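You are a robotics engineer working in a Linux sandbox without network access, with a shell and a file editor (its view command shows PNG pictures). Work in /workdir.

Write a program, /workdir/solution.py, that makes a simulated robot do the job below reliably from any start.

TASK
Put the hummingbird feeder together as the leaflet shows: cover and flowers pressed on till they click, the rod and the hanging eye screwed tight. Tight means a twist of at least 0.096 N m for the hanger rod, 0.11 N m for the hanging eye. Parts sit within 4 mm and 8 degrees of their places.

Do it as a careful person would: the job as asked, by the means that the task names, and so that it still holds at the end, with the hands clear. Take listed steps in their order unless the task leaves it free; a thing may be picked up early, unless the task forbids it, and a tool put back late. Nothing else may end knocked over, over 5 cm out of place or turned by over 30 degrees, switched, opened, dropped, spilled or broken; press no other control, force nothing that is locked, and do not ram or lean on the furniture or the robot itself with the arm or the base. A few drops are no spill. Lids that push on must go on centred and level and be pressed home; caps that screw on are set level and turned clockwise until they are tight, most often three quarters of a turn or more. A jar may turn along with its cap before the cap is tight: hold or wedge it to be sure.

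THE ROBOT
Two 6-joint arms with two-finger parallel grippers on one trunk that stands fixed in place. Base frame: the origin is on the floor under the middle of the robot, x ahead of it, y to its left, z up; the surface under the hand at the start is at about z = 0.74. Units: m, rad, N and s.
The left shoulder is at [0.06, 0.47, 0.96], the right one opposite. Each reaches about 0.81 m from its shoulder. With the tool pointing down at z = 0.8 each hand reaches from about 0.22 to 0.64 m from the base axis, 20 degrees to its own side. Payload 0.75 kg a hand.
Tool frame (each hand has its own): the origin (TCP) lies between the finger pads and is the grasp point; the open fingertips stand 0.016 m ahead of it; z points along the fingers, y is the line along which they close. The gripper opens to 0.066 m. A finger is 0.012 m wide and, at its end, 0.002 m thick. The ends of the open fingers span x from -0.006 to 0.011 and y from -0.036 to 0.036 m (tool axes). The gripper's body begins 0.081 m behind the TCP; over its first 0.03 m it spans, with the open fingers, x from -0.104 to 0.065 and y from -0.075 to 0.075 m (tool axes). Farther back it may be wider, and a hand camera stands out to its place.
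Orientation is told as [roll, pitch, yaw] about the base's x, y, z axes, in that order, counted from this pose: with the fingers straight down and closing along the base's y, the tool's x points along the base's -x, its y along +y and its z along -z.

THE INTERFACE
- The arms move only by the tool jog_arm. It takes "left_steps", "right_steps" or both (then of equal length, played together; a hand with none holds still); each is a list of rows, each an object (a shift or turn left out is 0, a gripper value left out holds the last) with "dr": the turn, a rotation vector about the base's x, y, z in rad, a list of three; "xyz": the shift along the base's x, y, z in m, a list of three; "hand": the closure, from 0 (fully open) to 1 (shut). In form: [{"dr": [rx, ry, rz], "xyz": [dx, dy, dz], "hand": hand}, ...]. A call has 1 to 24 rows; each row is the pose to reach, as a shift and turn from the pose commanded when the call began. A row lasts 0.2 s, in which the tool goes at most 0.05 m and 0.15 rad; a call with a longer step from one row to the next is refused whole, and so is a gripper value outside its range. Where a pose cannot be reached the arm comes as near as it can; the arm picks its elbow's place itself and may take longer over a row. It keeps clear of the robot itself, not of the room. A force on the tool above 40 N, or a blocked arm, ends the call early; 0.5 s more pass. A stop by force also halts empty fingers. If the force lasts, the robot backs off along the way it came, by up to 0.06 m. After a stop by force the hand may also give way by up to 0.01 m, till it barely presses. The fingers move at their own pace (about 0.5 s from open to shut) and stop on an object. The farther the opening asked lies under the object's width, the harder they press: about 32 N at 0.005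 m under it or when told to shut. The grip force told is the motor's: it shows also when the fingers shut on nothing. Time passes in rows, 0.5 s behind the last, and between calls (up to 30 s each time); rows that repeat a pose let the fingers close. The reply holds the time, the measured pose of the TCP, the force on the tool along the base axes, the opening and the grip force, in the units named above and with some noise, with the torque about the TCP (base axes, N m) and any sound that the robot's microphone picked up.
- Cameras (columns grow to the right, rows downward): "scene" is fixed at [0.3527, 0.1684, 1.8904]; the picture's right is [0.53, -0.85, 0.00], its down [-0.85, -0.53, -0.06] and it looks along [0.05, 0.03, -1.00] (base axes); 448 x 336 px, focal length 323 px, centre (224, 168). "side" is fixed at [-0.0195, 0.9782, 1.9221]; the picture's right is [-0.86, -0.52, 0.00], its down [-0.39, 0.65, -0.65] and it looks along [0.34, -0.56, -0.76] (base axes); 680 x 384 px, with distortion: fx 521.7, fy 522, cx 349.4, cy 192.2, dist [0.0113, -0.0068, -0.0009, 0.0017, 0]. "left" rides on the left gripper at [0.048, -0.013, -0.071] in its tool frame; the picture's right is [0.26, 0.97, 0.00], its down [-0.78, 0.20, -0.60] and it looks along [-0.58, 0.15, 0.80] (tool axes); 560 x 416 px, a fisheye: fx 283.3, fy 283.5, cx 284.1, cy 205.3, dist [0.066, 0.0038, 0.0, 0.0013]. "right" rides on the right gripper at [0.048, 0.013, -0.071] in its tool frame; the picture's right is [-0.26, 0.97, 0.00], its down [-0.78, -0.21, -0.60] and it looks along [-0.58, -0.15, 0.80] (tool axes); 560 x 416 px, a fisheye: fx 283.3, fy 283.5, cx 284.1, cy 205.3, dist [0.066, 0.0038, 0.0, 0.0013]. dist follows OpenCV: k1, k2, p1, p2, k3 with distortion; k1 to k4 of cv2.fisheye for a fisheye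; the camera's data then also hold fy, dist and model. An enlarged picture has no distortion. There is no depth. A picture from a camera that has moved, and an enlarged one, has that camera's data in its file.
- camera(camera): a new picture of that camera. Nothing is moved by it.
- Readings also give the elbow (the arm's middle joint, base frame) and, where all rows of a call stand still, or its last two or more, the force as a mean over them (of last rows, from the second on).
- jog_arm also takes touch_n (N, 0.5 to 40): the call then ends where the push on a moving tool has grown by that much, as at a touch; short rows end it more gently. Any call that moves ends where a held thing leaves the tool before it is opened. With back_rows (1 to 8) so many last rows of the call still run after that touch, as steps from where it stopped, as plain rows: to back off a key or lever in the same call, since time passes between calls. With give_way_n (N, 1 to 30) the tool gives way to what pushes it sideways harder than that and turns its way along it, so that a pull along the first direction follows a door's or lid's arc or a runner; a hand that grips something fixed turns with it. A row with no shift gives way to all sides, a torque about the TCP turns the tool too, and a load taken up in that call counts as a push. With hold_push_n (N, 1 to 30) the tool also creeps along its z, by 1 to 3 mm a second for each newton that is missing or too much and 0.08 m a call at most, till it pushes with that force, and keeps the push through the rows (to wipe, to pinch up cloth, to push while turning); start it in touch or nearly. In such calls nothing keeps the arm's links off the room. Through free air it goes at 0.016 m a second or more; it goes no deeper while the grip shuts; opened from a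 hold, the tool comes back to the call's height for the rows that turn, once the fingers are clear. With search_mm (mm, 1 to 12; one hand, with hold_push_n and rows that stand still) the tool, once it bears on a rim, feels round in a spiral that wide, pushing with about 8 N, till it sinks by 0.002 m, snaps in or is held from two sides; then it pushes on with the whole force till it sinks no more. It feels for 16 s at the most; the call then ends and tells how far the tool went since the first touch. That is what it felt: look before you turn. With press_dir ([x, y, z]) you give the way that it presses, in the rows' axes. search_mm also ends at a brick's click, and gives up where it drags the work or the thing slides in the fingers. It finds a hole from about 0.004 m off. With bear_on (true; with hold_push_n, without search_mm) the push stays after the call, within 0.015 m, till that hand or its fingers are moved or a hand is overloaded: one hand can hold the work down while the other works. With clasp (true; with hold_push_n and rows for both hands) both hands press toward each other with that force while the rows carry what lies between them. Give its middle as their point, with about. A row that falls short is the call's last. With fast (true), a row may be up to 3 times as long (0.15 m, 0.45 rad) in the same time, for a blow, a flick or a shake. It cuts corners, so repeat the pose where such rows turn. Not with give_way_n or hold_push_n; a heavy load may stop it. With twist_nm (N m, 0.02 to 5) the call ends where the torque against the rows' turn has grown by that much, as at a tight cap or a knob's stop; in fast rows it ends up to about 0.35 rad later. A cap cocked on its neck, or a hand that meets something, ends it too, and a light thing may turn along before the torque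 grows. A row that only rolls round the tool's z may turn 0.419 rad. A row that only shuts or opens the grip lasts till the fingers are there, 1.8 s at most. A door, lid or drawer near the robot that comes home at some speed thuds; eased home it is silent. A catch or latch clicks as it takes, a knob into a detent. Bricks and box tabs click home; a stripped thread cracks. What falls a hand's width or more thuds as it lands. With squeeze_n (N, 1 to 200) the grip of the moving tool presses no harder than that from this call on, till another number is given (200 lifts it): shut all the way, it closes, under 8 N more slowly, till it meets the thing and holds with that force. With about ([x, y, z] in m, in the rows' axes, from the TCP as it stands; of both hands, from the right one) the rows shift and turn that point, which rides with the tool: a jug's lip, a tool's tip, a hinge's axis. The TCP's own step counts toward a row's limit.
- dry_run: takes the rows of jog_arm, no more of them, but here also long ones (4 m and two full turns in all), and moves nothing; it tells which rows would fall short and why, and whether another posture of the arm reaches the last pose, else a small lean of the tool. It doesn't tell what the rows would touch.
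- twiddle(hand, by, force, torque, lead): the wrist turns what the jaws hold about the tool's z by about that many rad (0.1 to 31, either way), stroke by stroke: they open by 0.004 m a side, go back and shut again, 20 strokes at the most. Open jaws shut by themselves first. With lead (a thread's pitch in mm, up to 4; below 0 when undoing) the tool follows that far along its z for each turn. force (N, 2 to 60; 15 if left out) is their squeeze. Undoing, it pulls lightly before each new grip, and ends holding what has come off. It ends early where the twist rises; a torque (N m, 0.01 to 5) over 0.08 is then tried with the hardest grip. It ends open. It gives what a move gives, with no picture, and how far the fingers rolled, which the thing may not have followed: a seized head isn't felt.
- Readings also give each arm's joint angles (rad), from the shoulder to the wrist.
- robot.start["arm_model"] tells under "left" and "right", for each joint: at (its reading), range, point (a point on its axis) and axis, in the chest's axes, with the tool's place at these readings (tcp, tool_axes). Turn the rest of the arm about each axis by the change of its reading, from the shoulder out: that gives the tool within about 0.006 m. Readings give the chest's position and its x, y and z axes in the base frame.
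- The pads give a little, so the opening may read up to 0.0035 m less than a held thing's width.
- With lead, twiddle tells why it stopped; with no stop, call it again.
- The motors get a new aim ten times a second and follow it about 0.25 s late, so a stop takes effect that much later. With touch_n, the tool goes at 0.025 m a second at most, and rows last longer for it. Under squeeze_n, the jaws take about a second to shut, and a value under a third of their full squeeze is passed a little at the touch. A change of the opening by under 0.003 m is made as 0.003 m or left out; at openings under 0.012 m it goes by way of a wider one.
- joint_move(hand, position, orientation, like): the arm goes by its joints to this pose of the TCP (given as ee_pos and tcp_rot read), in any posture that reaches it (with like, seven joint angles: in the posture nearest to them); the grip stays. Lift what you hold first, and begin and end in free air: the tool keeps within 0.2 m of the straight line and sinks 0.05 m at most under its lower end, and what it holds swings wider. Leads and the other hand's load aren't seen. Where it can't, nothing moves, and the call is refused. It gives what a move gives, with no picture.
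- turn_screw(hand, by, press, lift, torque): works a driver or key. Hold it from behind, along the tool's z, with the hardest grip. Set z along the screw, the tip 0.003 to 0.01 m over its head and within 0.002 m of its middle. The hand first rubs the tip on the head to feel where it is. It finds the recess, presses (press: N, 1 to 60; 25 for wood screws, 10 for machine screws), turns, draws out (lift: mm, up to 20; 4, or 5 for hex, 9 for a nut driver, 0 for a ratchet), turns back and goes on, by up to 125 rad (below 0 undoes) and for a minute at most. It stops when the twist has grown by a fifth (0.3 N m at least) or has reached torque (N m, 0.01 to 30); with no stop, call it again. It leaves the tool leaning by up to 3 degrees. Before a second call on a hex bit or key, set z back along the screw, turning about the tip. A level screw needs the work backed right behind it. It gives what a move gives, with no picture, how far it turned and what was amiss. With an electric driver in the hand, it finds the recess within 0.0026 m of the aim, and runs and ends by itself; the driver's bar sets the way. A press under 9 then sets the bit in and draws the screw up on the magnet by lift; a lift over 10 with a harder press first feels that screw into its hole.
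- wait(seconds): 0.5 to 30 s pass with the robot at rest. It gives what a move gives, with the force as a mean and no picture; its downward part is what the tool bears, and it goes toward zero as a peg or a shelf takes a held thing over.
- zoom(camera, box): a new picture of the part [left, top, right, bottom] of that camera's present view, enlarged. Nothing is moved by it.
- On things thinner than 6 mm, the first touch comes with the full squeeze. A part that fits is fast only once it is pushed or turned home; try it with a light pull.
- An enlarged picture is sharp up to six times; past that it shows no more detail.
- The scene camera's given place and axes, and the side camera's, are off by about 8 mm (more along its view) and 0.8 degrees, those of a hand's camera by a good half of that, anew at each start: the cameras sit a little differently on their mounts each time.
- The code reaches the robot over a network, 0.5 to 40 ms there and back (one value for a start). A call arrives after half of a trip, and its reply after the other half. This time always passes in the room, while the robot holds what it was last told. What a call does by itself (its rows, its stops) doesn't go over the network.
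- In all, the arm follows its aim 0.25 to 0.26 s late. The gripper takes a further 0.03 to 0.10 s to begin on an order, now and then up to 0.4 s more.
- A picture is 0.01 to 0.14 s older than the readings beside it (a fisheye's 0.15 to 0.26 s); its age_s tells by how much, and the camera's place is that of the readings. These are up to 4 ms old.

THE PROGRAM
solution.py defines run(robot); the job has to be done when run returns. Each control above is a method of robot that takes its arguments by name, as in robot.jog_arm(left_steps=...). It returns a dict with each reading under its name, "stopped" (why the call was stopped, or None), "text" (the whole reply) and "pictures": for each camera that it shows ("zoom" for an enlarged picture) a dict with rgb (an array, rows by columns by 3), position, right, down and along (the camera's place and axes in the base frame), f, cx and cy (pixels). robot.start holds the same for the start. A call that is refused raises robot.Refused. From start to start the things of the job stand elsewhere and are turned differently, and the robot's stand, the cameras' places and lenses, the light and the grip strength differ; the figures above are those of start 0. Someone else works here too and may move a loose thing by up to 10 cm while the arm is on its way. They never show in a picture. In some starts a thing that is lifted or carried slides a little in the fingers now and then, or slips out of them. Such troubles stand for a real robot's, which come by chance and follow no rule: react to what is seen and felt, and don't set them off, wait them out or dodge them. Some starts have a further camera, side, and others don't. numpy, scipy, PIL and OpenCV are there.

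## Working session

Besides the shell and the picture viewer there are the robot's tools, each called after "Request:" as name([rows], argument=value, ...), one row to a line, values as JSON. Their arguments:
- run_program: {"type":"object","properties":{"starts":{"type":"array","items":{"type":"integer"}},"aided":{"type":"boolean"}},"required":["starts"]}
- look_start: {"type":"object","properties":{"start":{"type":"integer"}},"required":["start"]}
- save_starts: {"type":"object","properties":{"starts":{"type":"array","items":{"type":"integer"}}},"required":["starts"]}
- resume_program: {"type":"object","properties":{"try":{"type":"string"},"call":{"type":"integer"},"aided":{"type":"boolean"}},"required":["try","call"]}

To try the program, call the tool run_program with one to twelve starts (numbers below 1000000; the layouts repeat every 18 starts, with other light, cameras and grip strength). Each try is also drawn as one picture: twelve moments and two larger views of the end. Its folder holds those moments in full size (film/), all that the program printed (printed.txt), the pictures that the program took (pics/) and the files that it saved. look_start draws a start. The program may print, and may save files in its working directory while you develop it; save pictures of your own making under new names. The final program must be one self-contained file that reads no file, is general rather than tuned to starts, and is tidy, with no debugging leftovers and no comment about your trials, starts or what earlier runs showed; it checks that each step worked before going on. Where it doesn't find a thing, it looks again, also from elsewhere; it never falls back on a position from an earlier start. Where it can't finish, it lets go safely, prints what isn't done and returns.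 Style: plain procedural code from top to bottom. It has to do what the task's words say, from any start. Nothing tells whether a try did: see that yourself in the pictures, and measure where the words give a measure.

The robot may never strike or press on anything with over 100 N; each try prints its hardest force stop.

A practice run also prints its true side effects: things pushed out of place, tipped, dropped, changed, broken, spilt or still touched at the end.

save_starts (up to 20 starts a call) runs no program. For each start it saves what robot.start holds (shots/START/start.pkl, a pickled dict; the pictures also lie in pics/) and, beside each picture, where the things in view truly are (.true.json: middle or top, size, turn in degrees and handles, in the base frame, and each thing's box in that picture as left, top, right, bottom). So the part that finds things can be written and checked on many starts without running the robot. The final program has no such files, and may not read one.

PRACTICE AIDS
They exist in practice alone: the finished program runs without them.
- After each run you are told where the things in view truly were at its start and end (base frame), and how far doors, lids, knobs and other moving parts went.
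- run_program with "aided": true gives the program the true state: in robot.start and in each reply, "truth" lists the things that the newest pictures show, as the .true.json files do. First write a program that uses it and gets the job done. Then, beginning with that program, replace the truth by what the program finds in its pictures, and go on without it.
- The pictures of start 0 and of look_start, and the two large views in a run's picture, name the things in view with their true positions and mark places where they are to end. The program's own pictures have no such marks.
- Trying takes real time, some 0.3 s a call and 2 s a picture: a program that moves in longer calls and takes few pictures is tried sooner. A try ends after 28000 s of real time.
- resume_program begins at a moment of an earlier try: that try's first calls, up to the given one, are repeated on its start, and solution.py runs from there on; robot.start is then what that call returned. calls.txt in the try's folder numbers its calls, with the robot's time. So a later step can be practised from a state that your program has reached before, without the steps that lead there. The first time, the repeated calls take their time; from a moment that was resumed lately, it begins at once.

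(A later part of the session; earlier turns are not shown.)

View /workdir/pics/m.png

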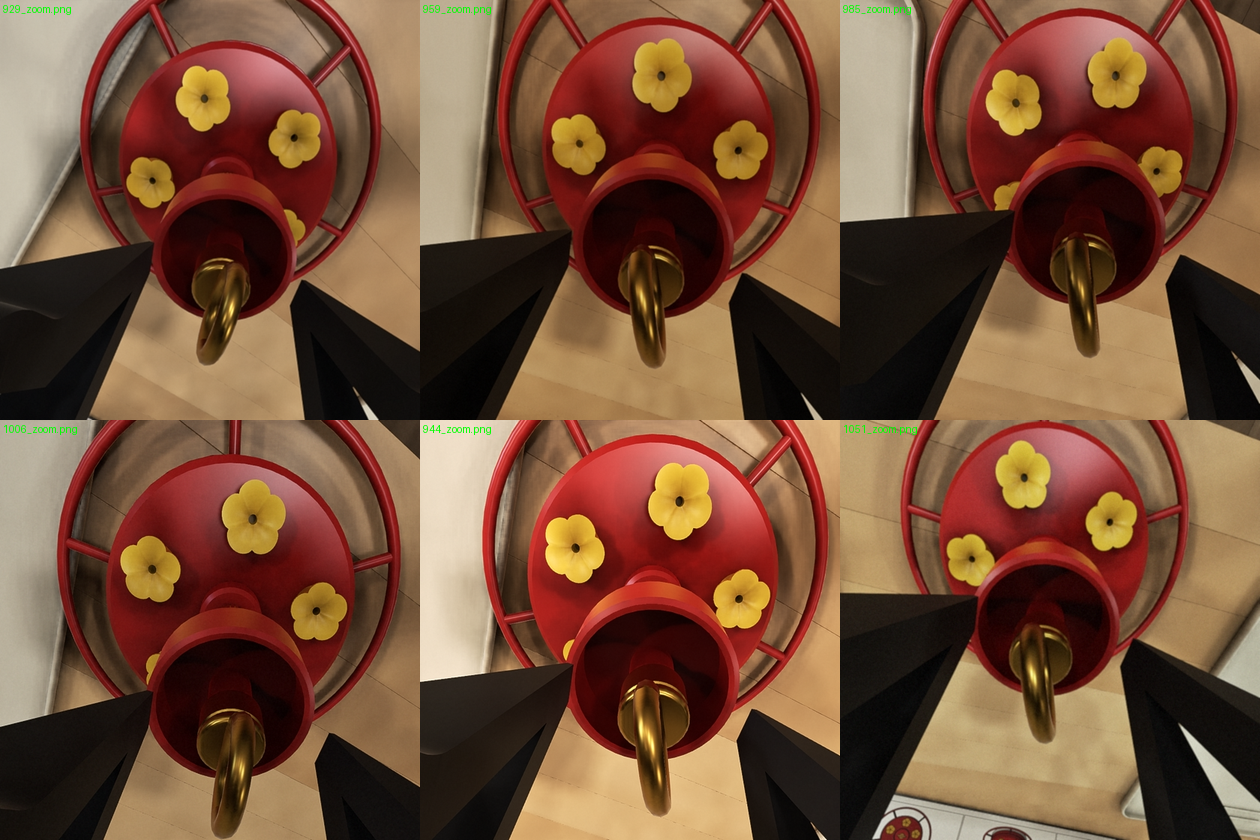

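Request:
run_program(starts=[312,313,314,315,316,317])

```text
start 312: the program ran to its end; ended at 1551 s after 963 calls; force stops 0; side effects: none; picture: runs/060_start312/film.png
truly, at the start (base frame, m): nectar bowl middle [0.492, 0.148, 0.757], turned -17.0 degrees; perch ring middle [0.484, 0.414, 0.751], turned -97.0 degrees; ant moat middle [0.637, -0.236, 0.756], turned -46.0 degrees; feeder cover middle [0.593, -0.106, 0.757], turned 109.0 degrees; feeding flower middle [0.407, -0.05, 0.754], turned -85.0 degrees; feeding flower middle [0.413, -0.112, 0.754], turned -85.0 degrees; feeding flower middle [0.419, -0.173, 0.754], turned -85.0 degrees; feeding flower middle [0.61, 0.056, 0.75], turned 160.0 degrees; feeding flower middle [0.533, 0.026, 0.75], turned 64.0 degrees; hanger rod middle [0.654, 0.414, 0.753], turned 173.0 degrees; hanging eye middle [0.483, -0.231, 0.765], turned -85.0 degrees; cream parts tray middle [0.534, -0.133, 0.747], turned -85.0 degrees
truly, at the end (base frame, m): nectar bowl middle [0.427, 0.13, 0.757], turned -23.0 degrees; perch ring middle [0.426, 0.13, 0.759], turned -144.0 degrees; ant moat middle [0.427, 0.131, 0.88], turned -2.0 degrees; feeder cover middle [0.427, 0.13, 0.781], turned 171.0 degrees; feeding flower middle [0.471, 0.137, 0.781], turned -56.0 degrees; feeding flower middle [0.388, 0.15, 0.781], turned 156.0 degrees; feeding flower middle [0.434, 0.174, 0.781], turned -70.0 degrees; feeding flower middle [0.396, 0.099, 0.781], turned 75.0 degrees; feeding flower middle [0.447, 0.091, 0.781], turned 62.0 degrees; hanger rod middle [0.427, 0.13, 0.832], turned -151.0 degrees; hanging eye middle [0.427, 0.13, 0.913], turned -89.0 degrees
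Trying to press the cover on: the right arm was stopped: stopped in row 6 (right hand): the held thing left the tool; the commanded pose is now the measured one

start 313: the program ran to its end; ended at 1646 s after 1015 calls; force stops 0; side effects: none; picture: runs/060_start313/film.png
truly, at the start (base frame, m): nectar bowl middle [0.527, 0.176, 0.757], turned 28.0 degrees; perch ring middle [0.447, 0.478, 0.751], turned -98.0 degrees; ant moat middle [0.548, -0.207, 0.756], turned -96.0 degrees; feeder cover middle [0.555, -0.071, 0.757], turned -23.0 degrees; feeding flower middle [0.367, -0.045, 0.754], turned -86.0 degrees; feeding flower middle [0.371, -0.107, 0.754], turned -86.0 degrees; feeding flower middle [0.374, -0.169, 0.754], turned -86.0 degrees; feeding flower middle [0.417, -0.158, 0.754], turned 6.0 degrees; feeding flower middle [0.401, 0.02, 0.75], turned 8.0 degrees; hanger rod middle [0.616, 0.477, 0.753], turned 172.0 degrees; hanging eye middle [0.436, -0.228, 0.765], turned -86.0 degrees; cream parts tray middle [0.49, -0.133, 0.747], turned -86.0 degrees
truly, at the end (base frame, m): nectar bowl middle [0.409, 0.094, 0.757], turned 4.0 degrees; perch ring middle [0.407, 0.094, 0.759], turned 162.0 degrees; ant moat middle [0.409, 0.094, 0.88], turned -68.0 degrees; feeder cover middle [0.409, 0.094, 0.781], turned -4.0 degrees; feeding flower middle [0.406, 0.05, 0.781], turned -113.0 degrees; feeding flower middle [0.45, 0.077, 0.781], turned 45.0 degrees; feeding flower middle [0.386, 0.131, 0.781], turned 45.0 degrees; feeding flower middle [0.437, 0.127, 0.781], turned -122.0 degrees; feeding flower middle [0.366, 0.083, 0.781], turned 104.0 degrees; hanger rod middle [0.409, 0.094, 0.832], turned -154.0 degrees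; hanging eye middle [0.409, 0.094, 0.913], turned 73.0 degrees

start 314: the program ran to its end; ended at 1548 s after 938 calls; force stops 0; side effects: none; picture: runs/060_start314/film.png
truly, at the start (base frame, m): nectar bowl middle [0.598, 0.234, 0.757], turned -148.0 degrees; perch ring middle [0.494, 0.528, 0.751], turned -84.0 degrees; ant moat middle [0.635, -0.188, 0.756], turned 136.0 degrees; feeder cover middle [0.613, -0.055, 0.757], turned -93.0 degrees; feeding flower middle [0.428, 0.011, 0.754], turned -93.0 degrees; feeding flower middle [0.425, -0.051, 0.754], turned -93.0 degrees; feeding flower middle [0.422, -0.113, 0.754], turned -93.0 degrees; feeding flower middle [0.478, -0.107, 0.754], turned 60.0 degrees; feeding flower middle [0.575, 0.096, 0.75], turned -114.0 degrees; hanger rod middle [0.66, 0.566, 0.753], turned -174.0 degrees; hanging eye middle [0.476, -0.179, 0.765], turned -93.0 degrees; cream parts tray middle [0.541, -0.091, 0.747], turned -93.0 degrees
truly, at the end (base frame, m): nectar bowl middle [0.425, 0.138, 0.757], turned -164.0 degrees; perch ring middle [0.424, 0.138, 0.759], turned -132.0 degrees; ant moat middle [0.425, 0.137, 0.88], turned 120.0 degrees; feeder cover middle [0.425, 0.138, 0.781], turned -59.0 degrees; feeding flower middle [0.435, 0.095, 0.781], turned -96.0 degrees; feeding flower middle [0.392, 0.167, 0.781], turned 110.0 degrees; feeding flower middle [0.388, 0.115, 0.781], turned -145.0 degrees; feeding flower middle [0.443, 0.178, 0.781], turned 109.0 degrees; feeding flower middle [0.469, 0.134, 0.781], turned -84.0 degrees; hanger rod middle [0.425, 0.138, 0.832], turned -157.0 degrees; hanging eye middle [0.425, 0.138, 0.913], turned -88.0 degrees
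Trying to press the flowers in: the fingers missed the flower

start 315: the program ran to its end; ended at 1395 s after 866 calls; force stops 0; side effects: none; picture: runs/060_start315/film.png
truly, at the start (base frame, m): nectar bowl middle [0.528, 0.239, 0.757], turned 134.0 degrees; perch ring middle [0.426, 0.532, 0.751], turned -87.0 degrees; ant moat middle [0.538, -0.246, 0.752], turned 16.0 degrees; feeder cover middle [0.569, -0.017, 0.757], turned -95.0 degrees; feeding flower middle [0.364, 0.02, 0.754], turned -90.0 degrees; feeding flower middle [0.364, -0.042, 0.754], turned -90.0 degrees; feeding flower middle [0.364, -0.104, 0.754], turned -90.0 degrees; feeding flower middle [0.507, 0.109, 0.75], turned -22.0 degrees; feeding flower middle [0.435, -0.017, 0.754], turned 143.0 degrees; hanger rod middle [0.594, 0.561, 0.753], turned -177.0 degrees; hanging eye middle [0.422, -0.167, 0.765], turned -90.0 degrees; cream parts tray middle [0.482, -0.075, 0.747], turned -90.0 degrees
truly, at the end (base frame, m): nectar bowl middle [0.393, 0.156, 0.757], turned 114.0 degrees; perch ring middle [0.392, 0.155, 0.759], turned -98.0 degrees; ant moat middle [0.392, 0.157, 0.88], turned 99.0 degrees; feeder cover middle [0.393, 0.156, 0.781], turned 35.0 degrees; feeding flower middle [0.435, 0.169, 0.781], turned -59.0 degrees; feeding flower middle [0.393, 0.2, 0.781], turned 33.0 degrees; feeding flower middle [0.351, 0.171, 0.781], turned 132.0 degrees; feeding flower middle [0.418, 0.12, 0.781], turned -37.0 degrees; feeding flower middle [0.366, 0.121, 0.781], turned 93.0 degrees; hanger rod middle [0.393, 0.156, 0.832], turned 178.0 degrees; hanging eye middle [0.393, 0.156, 0.913], turned 80.0 degrees; cream parts tray middle [0.466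, 0.545, 0.747], turned -87.0 degrees
truly, parts that move: trash can lid turns from 0 (shut) to 94 (open) degrees: -0 at the start, -0 to -0 on the way, -0 at the end
Trying to put the ring on: the ring is not as it was

start 316: the program ran to its end; ended at 3791 s after 2074 calls; force stops 0; side effects: none; picture: runs/060_start316/film.png
truly, at the start (base frame, m): nectar bowl middle [0.538, 0.151, 0.757], turned -97.0 degrees; perch ring middle [0.483, 0.457, 0.751], turned -86.0 degrees; ant moat middle [0.668, -0.224, 0.756], turned -7.0 degrees; feeder cover middle [0.593, -0.1, 0.757], turned -82.0 degrees; feeding flower middle [0.4, -0.072, 0.754], turned -82.0 degrees; feeding flower middle [0.408, -0.134, 0.754], turned -82.0 degrees; feeding flower middle [0.417, -0.195, 0.754], turned -82.0 degrees; feeding flower middle [0.448, 0.038, 0.75], turned 118.0 degrees; feeding flower middle [0.452, -0.073, 0.754], turned -113.0 degrees; hanger rod middle [0.65, 0.489, 0.753], turned -176.0 degrees; hanging eye middle [0.483, -0.249, 0.765], turned -82.0 degrees; cream parts tray middle [0.53, -0.15, 0.747], turned -82.0 degrees
truly, at the end (base frame, m): nectar bowl middle [0.538, 0.151, 0.757], turned -97.0 degrees; perch ring middle [0.483, 0.457, 0.751], turned -86.0 degrees; ant moat middle [0.668, -0.224, 0.756], turned -7.0 degrees; feeder cover middle [0.593, -0.1, 0.757], turned -82.0 degrees; feeding flower middle [0.4, -0.072, 0.754], turned -82.0 degrees; feeding flower middle [0.408, -0.134, 0.754], turned -82.0 degrees; feeding flower middle [0.417, -0.195, 0.754], turned -82.0 degrees; feeding flower middle [0.448, 0.038, 0.75], turned 118.0 degrees; feeding flower middle [0.452, -0.073, 0.754], turned -113.0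 degrees; hanger rod middle [0.65, 0.489, 0.753], turned -176.0 degrees; hanging eye middle [0.483, -0.249, 0.765], turned -82.0 degrees
truly, parts that move: trash can lid turns from 0 (shut) to 94 (open) degrees: -0 at the start, -0 to -0 on the way, -0 at the end
Trying to stand the bowl in a free place: no hand can move the bowl
Trying to stand the bowl in a free place: no hand can move the bowl
Trying to stand the bowl in a free place: no hand can move the bowl
Trying to stand the bowl in a free place: no hand can move the bowl
Trying to stand the bowl in a free place: no hand can move the bowl
Trying to stand the bowl in a free place: no hand can move the bowl
Trying to stand the bowl in a free place: no hand can move the bowl
Trying to stand the bowl in a free place: no hand can move the bowl
Trying to stand the bowl in a free place: no hand can move the bowl
Trying to stand the bowl in a free place: no hand can move the bowl
Trying to stand the bowl in a free place: no hand can move the bowl
Trying to stand the bowl in a free place: no hand can move the bowl
Trying to stand the bowl in a free place: no hand can move the bowl
Trying to stand the bowl in a free place: no hand can move the bowl
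Giving up: could not stand the bowl in a free place. Not done: stand the bowl in a free place; put the ring on; press the cover on; press the flowers in; screw the rod in; put the moat on; screw the eye on

start 317: the program ran to its end; ended at 1524 s after 942 calls; force stops 0; side effects: none; picture: runs/060_start317/film.png
truly, at the start (base frame, m): nectar bowl middle [0.506, 0.201, 0.757], turned 59.0 degrees; perch ring middle [0.503, 0.465, 0.751], turned -91.0 degrees; ant moat middle [0.601, -0.245, 0.756], turned -92.0 degrees; feeder cover middle [0.601, -0.086, 0.757], turned 109.0 degrees; feeding flower middle [0.419, -0.052, 0.754], turned -92.0 degrees; feeding flower middle [0.417, -0.114, 0.754], turned -92.0 degrees; feeding flower middle [0.415, -0.176, 0.754], turned -92.0 degrees; feeding flower middle [0.502, 0.029, 0.75], turned 100.0 degrees; feeding flower middle [0.478, -0.147, 0.754], turned -92.0 degrees; hanger rod middle [0.672, 0.482, 0.753], turned 179.0 degrees; hanging eye middle [0.471, -0.241, 0.765], turned -92.0 degrees; cream parts tray middle [0.534, -0.151, 0.747], turned -92.0 degrees
truly, at the end (base frame, m): nectar bowl middle [0.422, 0.141, 0.757], turned 39.0 degrees; perch ring middle [0.422, 0.141, 0.759], turned -146.0 degrees; ant moat middle [0.423, 0.142, 0.88], turned -74.0 degrees; feeder cover middle [0.422, 0.141, 0.781], turned 142.0 degrees; feeding flower middle [0.421, 0.097, 0.781], turned -120.0 degrees; feeding flower middle [0.398, 0.177, 0.781], turned 178.0 degrees; feeding flower middle [0.38, 0.129, 0.781], turned 142.0 degrees; feeding flower middle [0.464, 0.126, 0.781], turned 107.0 degrees; feeding flower middle [0.45, 0.176, 0.781], turned -48.0 degrees; hanger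 rod middle [0.422, 0.141, 0.832], turned -170.0 degrees; hanging eye middle [0.422, 0.141, 0.913], turned -98.0 degrees
```

```bash
cd /workdir; awk '{printf "%s ", substr($4,1,1)}' runs/060_start316/calls.txt | tr -d ' ' | cut -c1-2100; echo; ls runs/060_start316/pics | grep png | sort -n | head -60 | tr '\n' ' '
```

```text
jjjjjzzzzzzzzjwcjwcjwcjjwcjwcjwcjwcjjjjwcjwcjwcjjwcjwcjjjwcjwcjwcjjjwcjwcjwcjjwcjwcjwcjwcjwcjjwcjjjzzzzzzzzzzzzzzzzzzzzzzzzjjwcjwcjwcjjjwcjwcjwcjjjjjwcjwcjwcjjjjjwcjjwcjwcjwcjjjjwcjjwcjjwcjjjjjwcjwcjwcjjjjwcjjjwcjjwcjjwcjjjwcjwcjwcjjjwcjjwcjwcjwcjjjjzzzzzzzzzzzzzzzzjjwcjwcjwcjjjwcjwcjwcjjjjjwcjwcjwcjjjjjwcjjwcjwcjwcjjjjwcjjwcjjwcjjjjjwcjwcjwcjjjjwcjjjwcjjwcjjwcjjjwcjwcjwcjjjwcjjwcjwcjwcjjjjzzzzzzzzzzzzzzzzjjwcjwcjwcjjjwcjwcjwcjjjjjwcjwcjwcjjjjwcjjwcjwcjwcjjjjwcjjwcjjwcjjjjjwcjwcjwcjjjjwcjjwcjwcjwcjjwcjjwcjjwcjjjjjwcjjwcjwcjwcjjjjzzzzzzzzzzzzzzzzjjwcjwcjwcjjjwcjwcjwcjjjjjwcjwcjwcjjjjwcjjjjwcjjwcjjwcjjjjjwcjwcjwcjjwcjwcjwcjjjjwcjjwcjwcjwcjjwcjjwcjjwcjjjjjwcjjwcjwcjwcjjjjzzzzzzzzzzzzzzzzjjwcjwcjwcjjjwcjwcjwcjjjjjwcjwcjwcjjjjwcjjjjwcjjwcjjwcjjjjjwcjwcjwcjjwcjwcjwcjjjwcjjwcjwcjwcjjwcjjwcjjwcjjjjjwcjjwcjwcjwcjjjjzzzzzzzzzzzzzzzzjjjwcjwcjwcjjjwcjwcjwcjjjjjwcjwcjwcjjjjwcjjjjwcjjwcjjwcjjjjjwcjwcjwcjjwcjwcjwcjjjwcjjwcjwcjwcjjwcjjwcjjjwcjjjjjwcjjwcjwcjwcjjjjzzzzzzzzzzzzzzzzjjwcjwcjwcjjjwcjwcjwcjjwcjwcjwcjjjwcjjjjwcjjwcjjwcjjjjjwcjwcjwcjjwcjwcjwcjjjjwcjjwcjwcjwcjjwcjjwcjjwcjjjjjwcjjwcjwcjwcjjjjzzzzzzzzzzzzzzzzjjwcjwcjwcjjjwcjwcjwcjjjjjwcjwcjwcjjjjjwcjjjjwcjjwcjjwcjjjjjwcjwcjwcjjjjwcjjwcjwcjwcjjwcjjwcjjwcjjjjjwcjjwcjwcjwcjjjjzzzzzzzzzzzzzzzzjjwcjwcjwcjjjjwcjwcjwcjjjwcjjwcjwcjwcjjjjwcjjwcjjwcjjjjjwcjwcjwcjjjwcjjjwcjjwcjjjwcjjjwcjwcjwcjjjwcjjwcjwcjwcjjjjzzzzzzzzzzzzzzzzjjwcjwcjwcjjjwcjwcjwcjjjjjwcjwcjwcjjjjjwcjjwcjwcjwcjjjjwcjjwcjjwcjjjjjwcjwcjwcjjjjwcjjjwcjjwcjjjwcjjjwcjwcjwcjjjwcjjwcjwcjwcjjjjzzzzzzzzzzzzzzzzjjwcjwcjwcjjjwcjwcjwcjjjjjwcjwcjwcjjjjwcjjjjwcjjwcjjwcjjjjjwcjwcjwcjjwcjwcjwcjjjjwcjjjwcjjwcjjjwcjjjwcjwcjwcjjjwcjjwcjwcjwcjjjjzzzzzzzzzzzzzzzzjjwcjwcjwcjjjwcjwcjwcjjjjjwcjwcjwcjjjjwcjjwcjwcjwcjjjjwcjjwcjjwcjjjjjwcjwcjwcjjjjwcjjjwcjjwcjjjwcjjjwcjwcjwcjjjwcjjwcjwcjwcjjjjzzzzzzzzzzzzzzzzjjwcjwcjwcjjjwcjwcjwcjjjjjwcjwcjwcjjjjwcjjjjwcjjwcjjwcjjjjjwcjwcjwcjjwcjwcjwcjjjwcjjwcjwcjwcjjwcjjwcjjwcjjjjjwcjjwcjwcjwcjjjjzzzzzzzzzzzzzzzzjjwcjwcjwcjjjwcjwcjwcjjjjjwcjwcjwcjjjjjwcjjjjwcjjwcjjwcjjjjjwcjwcjwcjjwcjwcjwcjjjwcjjjwcjjwcjjwcjjjwcjwcjwcjjjwcjjwcjwcjw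cjjjj

000_left.png 000_right.png 000_scene.png 000_side.png 008_zoom.png 009_zoom.png 010_zoom.png 011_zoom.png 012_zoom.png 013_zoom.png 014_zoom.png 015_zoom.png 019_left.png 023_left.png 027_left.png 032_left.png 036_left.png 040_left.png 044_left.png 051_left.png 055_left.png 058_left.png 063_left.png 067_left.png 074_right.png 078_right.png 081_right.png 088_right.png 091_right.png 095_right.png 100_right.png 103_right.png 107_right.png 110_right.png 114_right.png 118_right.png 123_zoom.png 125_zoom.png 126_zoom.png 127_zoom.png 128_zoom.png 129_zoom.png 130_zoom.png 131_zoom.png 132_zoom.png 133_zoom.png 134_zoom.png 135_zoom.png 136_zoom.png 137_zoom.png 138_zoom.png 139_zoom.png 140_zoom.png 141_zoom.png 142_zoom.png 143_zoom.png 144_zoom.png 145_zoom.png 146_zoom.png 147_zoom.png 
```

View /workdir/runs/060_start316/film.png

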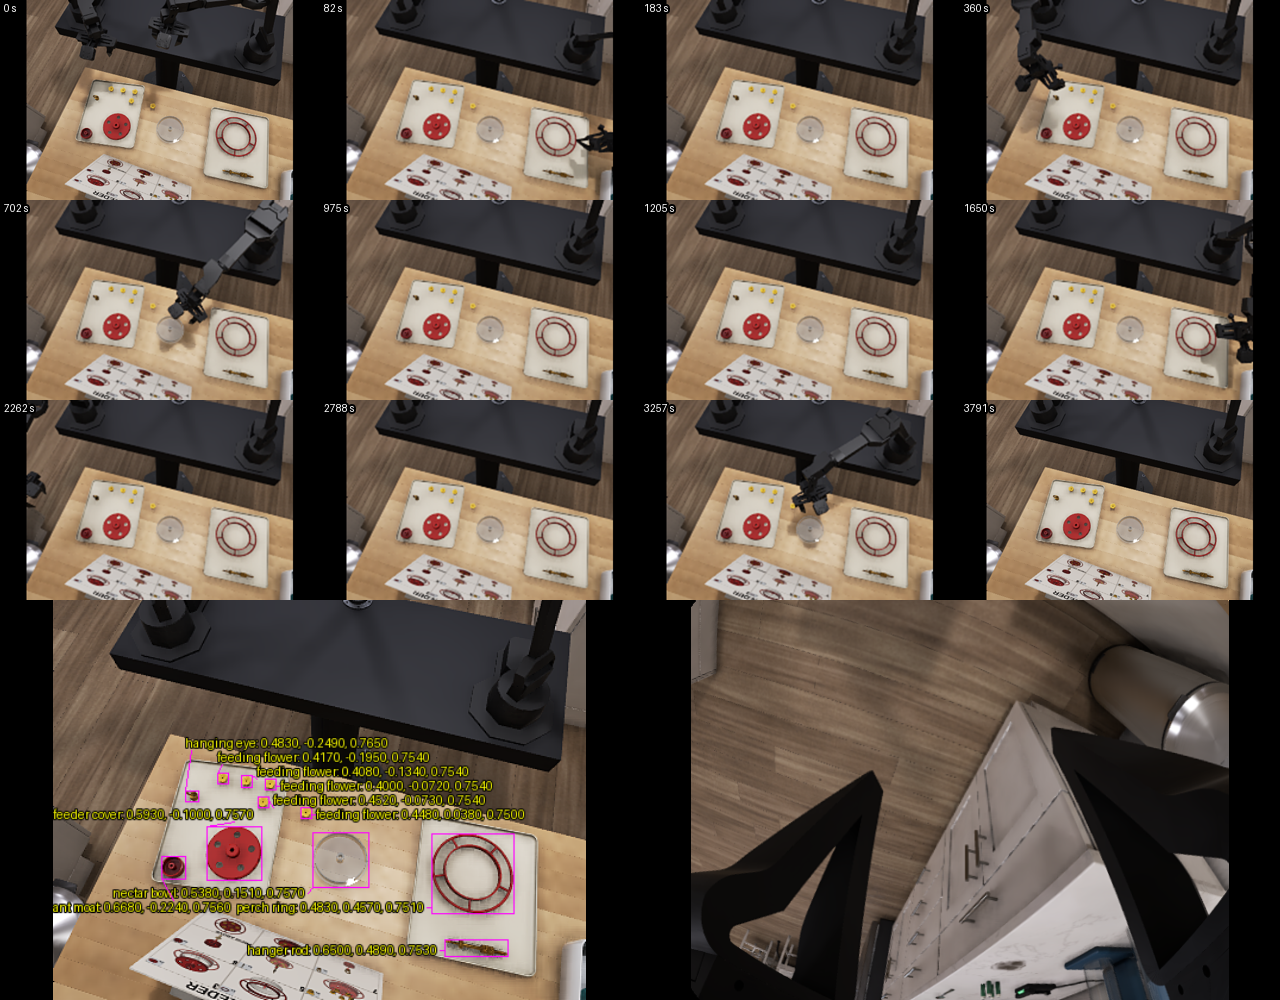

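```bash
cd /workdir && cmp solution.py old/final_058.py && echo same && ls && wc -l src/* && cat build.sh && cat dev/d.py && ls runs | tail -20
```

```text
same
__pycache__
build.sh
dev
final.py
ins.py
last.sh
lg.sh
look1.py
mont.py
old
pics
runs
shots
solution.py
src
start0
tb.sh
   99 src/10_base.py
  207 src/20_arm.py
   97 src/22_paths.py
  118 src/25_shapes.py
  129 src/30_pictures.py
   92 src/35_fit.py
  188 src/40_find.py
  157 src/50_calib.py
  233 src/60_plan.py
  226 src/63_look.py
  133 src/66_handle.py
  309 src/70_steps.py
   90 src/80_run.py
 2078 total
#!/bin/bash
# build.sh [dev files...]  -> solution.py
cd /workdir; cat src/[0-9]*.py > solution.py
for f in "$@"; do cat dev/$f.py >> solution.py; done
python3 -m py_compile solution.py
import sys,pickle,time; sys.path.insert(0,'/workdir'); sys.path.insert(0,'/workdir/dev')
from solution import *
np.set_printoptions(precision=2,suppress=True,linewidth=170)
STARTS=[0,5,6,12,13,14,15,17]
def load(s):
    D=pickle.load(open(f'/workdir/runs/013_start{s}/tiles.pkl','rb')); begin(SimpleNamespace(start=D['start'],real=0))
    world.white={'scene':white_of(np.vstack([v['rgb'] for v in D['tiles']]))}
    for h in SIDES: world.white[h]=white_of(np.vstack([v['rgb'] for v in D['views'] if v['camera']==h]))
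    world.trays=find_trays(top_view(D['tiles'],AREA_LOW,AREA_HIGH,TRAY+.004))
    return D
def show(ims,cols,name='m',w=None):
    ims=[(np.clip(i,0,1.15)*220).astype(np.uint8) if i.dtype!=np.uint8 else i for i in ims]
    if w: ims=[cv2.resize(i,(w,int(w*i.shape[0]/i.shape[1])),interpolation=cv2.INTER_AREA) for i in ims]
    H=max(i.shape[0] for i in ims); W=max(i.shape[1] for i in ims); out=np.zeros((H*((len(ims)+cols-1)//cols),W*cols,3),np.uint8)
    for k,i in enumerate(ims): out[k//cols*H:k//cols*H+i.shape[0],k%cols*W:k%cols*W+i.shape[1]]=i
    cv2.imwrite(f'/workdir/pics/{name}.png',out[:,:,::-1])
def classes(b):
    return np.dstack([np.maximum(colour_share(b,'red'),colour_share(b,'white')*.5),np.maximum(colour_share(b,'gold'),colour_share(b,'white')*.5),colour_share(b,'clear')])
def centre(p): return apply(p.pose,(0,0,KINDS[p.kind].height/2))
def errs(parts,truth):
    T=truth_parts(truth); out=[]
    for p in parts:
        c=[t for t in T if t.kind==p.kind]
        if c: t=min(c,key=lambda t:np.linalg.norm(centre(t)-centre(p))); out.append(1000*(centre(p)-centre(t)))
        else: out.append(np.full(3,np.nan))
    return np.array(out)
def loadcal(s):
    D=load(s); C=pickle.load(open(f'/workdir/dev/cal{s}.pkl','rb')); world.parts=C['parts']; world.scene_errors=C['scene']
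    for h in SIDES: world.arms[h].errors=C['errors'][h]
    for v,a in zip(D['tiles']+D['views'],C['aims']): v['aim']=a; v['pose']=camera_pose(v)@twist(a)
    return D
def groups(rows):
    out={}
    for kind,m in rows:
        for L,N,o,sc in zip(m.local*1000,m.normal,m.off,m.scale):
            r=np.hypot(L[0],L[1]); z=L[2]; nr=(N[0]*L[0]+N[1]*L[1])/max(r,1e-6)
            if kind=='cover' and 30<r<58: key=('hole',round(z,1))
            elif kind=='ring' and r>87: key=('hoop','out' if nr>.3 else 'in' if nr<-.3 else 'flat')
            elif kind=='ring' and r>69: key=('spoke',0)
            elif kind=='flower' and z>19: key=('petal',round(z,1),round(r*2)/2)
            elif kind=='eye' and z>16.1: key=('hoop','y' if abs(N[0])>.7 else 'out' if N@(L-(0,0,27.5))>0 else 'in')
            else:
                cre=np.abs(np.array(CREASE.get(kind,[]))-z).min()<.01
                key=(round(r,1),round(z,1) if cre else 'side')
            out.setdefault((kind,)+key,[]).append((o,sc/1000))
    for k in sorted(out,key=str):
        a=np.array(out[k])
        if len(a)>60: print(k,len(a),'px %.2f mm %.2f mad %.2f sc %.1f'%(np.median(a[:,0]),np.median(a[:,0]/a[:,1]),np.median(np.abs(a[:,0]-np.median(a[:,0]))),np.median(a[:,1])))
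CREASE={k:[z for z,n in zip(*np.unique(np.round(v.rows[np.abs(v.rows[:,1,2]-v.rows[:,2,2])>.01,0,2]*1000,3),return_counts=True))] for k,v in KINDS.items()}
import ana0
def closeups():
    D=loadcal(0); out=[]
    for run in ('004_start0','011_start0'):
        for p in ana0.load('/workdir/runs/'+run)[1]:
            if p['kind']!='zoom': continue
            v=as_view(p['cam'],{k:p[k] for k in ('rgb','position','right','down','along','f','cx','cy')})
            part=min(world.parts,key=lambda q:np.linalg.norm(project(v,centre(q))-280)/50+np.linalg.norm(centre(q)-v['pose'][:3,3])/.05)
            out.append((v,part,p['file']))
    return out
import glob
def state(run,name):
    restore(SimpleNamespace(start={},real=0),glob.glob(f'/workdir/runs/{run}*/state_{name}.pkl')[0])
def shot(run,n):
    return pickle.load(open(sorted(glob.glob(f'/workdir/runs/{run}*/v{n:04d}_*.pkl'))[0],'rb'))
def P(kind,pose): return SimpleNamespace(kind=kind,pose=pose)
def rel(A,B):
    D=inverse(A)@B; return 1000*D[:3,3], np.degrees(turn_vector(D[:3,:3]))
def moves(run):
    out=[]; f=open(glob.glob(f'/workdir/runs/{run}*/moves.pkl')[0],'rb')
    while True:
        try: out.append(pickle.load(f))
        except EOFError: return out
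import re
def shots(run,pattern):
    """(call, log line, view, kind, pose, tools) of the logged fits"""
    d=glob.glob(f'/workdir/runs/{run}*')[0]; out=[]
    for line in open(d+'/log.txt'):
        m=re.search(r'(v\d{4}_\d+)$',line.strip())
        if m and re.search(pattern,line):
            v,parts,tools=pickle.load(open(f'{d}/{m.group(1)}.pkl','rb')); n=int(m.group(1)[1:5])
            if 'opening' not in v and v['camera'] in SIDES:
                v['opening']=[float(re.search(r'gap ([\d.]+)',l).group(1)) for l in open(d+'/trace.txt') if int(l[1:l.index(']')])<=n and l.split()[2]==v['camera'][0]][-1]
            out.append((n,line.strip(),v,parts[0][0],parts[0][1],tools))
    return out
057_start208
057_start209
058_start300
058_start301
058_start302
058_start303
058_start304
058_start305
059_start306
059_start307
059_start308
059_start309
059_start310
059_start311
060_start312
060_start313
060_start314
060_start315
060_start316
060_start317
```

```bash
cd /workdir && cat runs/060_start316/printed.txt | head -60; ls runs/060_start316 runs/060_start316/pics | head -60
```

```text
Trying to stand the bowl in a free place: no hand can move the bowl
Trying to stand the bowl in a free place: no hand can move the bowl
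Trying to stand the bowl in a free place: no hand can move the bowl
Trying to stand the bowl in a free place: no hand can move the bowl
Trying to stand the bowl in a free place: no hand can move the bowl
Trying to stand the bowl in a free place: no hand can move the bowl
Trying to stand the bowl in a free place: no hand can move the bowl
Trying to stand the bowl in a free place: no hand can move the bowl
Trying to stand the bowl in a free place: no hand can move the bowl
Trying to stand the bowl in a free place: no hand can move the bowl
Trying to stand the bowl in a free place: no hand can move the bowl
Trying to stand the bowl in a free place: no hand can move the bowl
Trying to stand the bowl in a free place: no hand can move the bowl
Trying to stand the bowl in a free place: no hand can move the bowl
Giving up: could not stand the bowl in a free place. Not done: stand the bowl in a free place; put the ring on; press the cover on; press the flowers in; screw the rod in; put the moat on; screw the eye on
runs/060_start316:
calls.txt
film
film.png
pics
printed.txt
solution.py

runs/060_start316/pics:
000_left.json
000_left.png
000_right.json
000_right.png
000_scene.json
000_scene.png
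000_side.json
000_side.png
008_zoom.json
008_zoom.png
009_zoom.json
009_zoom.png
010_zoom.json
010_zoom.png
011_zoom.json
011_zoom.png
012_zoom.json
012_zoom.png
013_zoom.json
013_zoom.png
014_zoom.json
014_zoom.png
015_zoom.json
015_zoom.png
019_left.json
019_left.png
023_left.json
023_left.png
027_left.json
027_left.png
032_left.json
032_left.png
036_left.json
036_left.png
040_left.json
040_left.png
044_left.json
044_left.png
051_left.json
051_left.png
055_left.json
055_left.png
058_left.json
058_left.png
063_left.json
063_left.png
067_left.json
067_left.png
074_right.json
074_right.png
078_right.json
```

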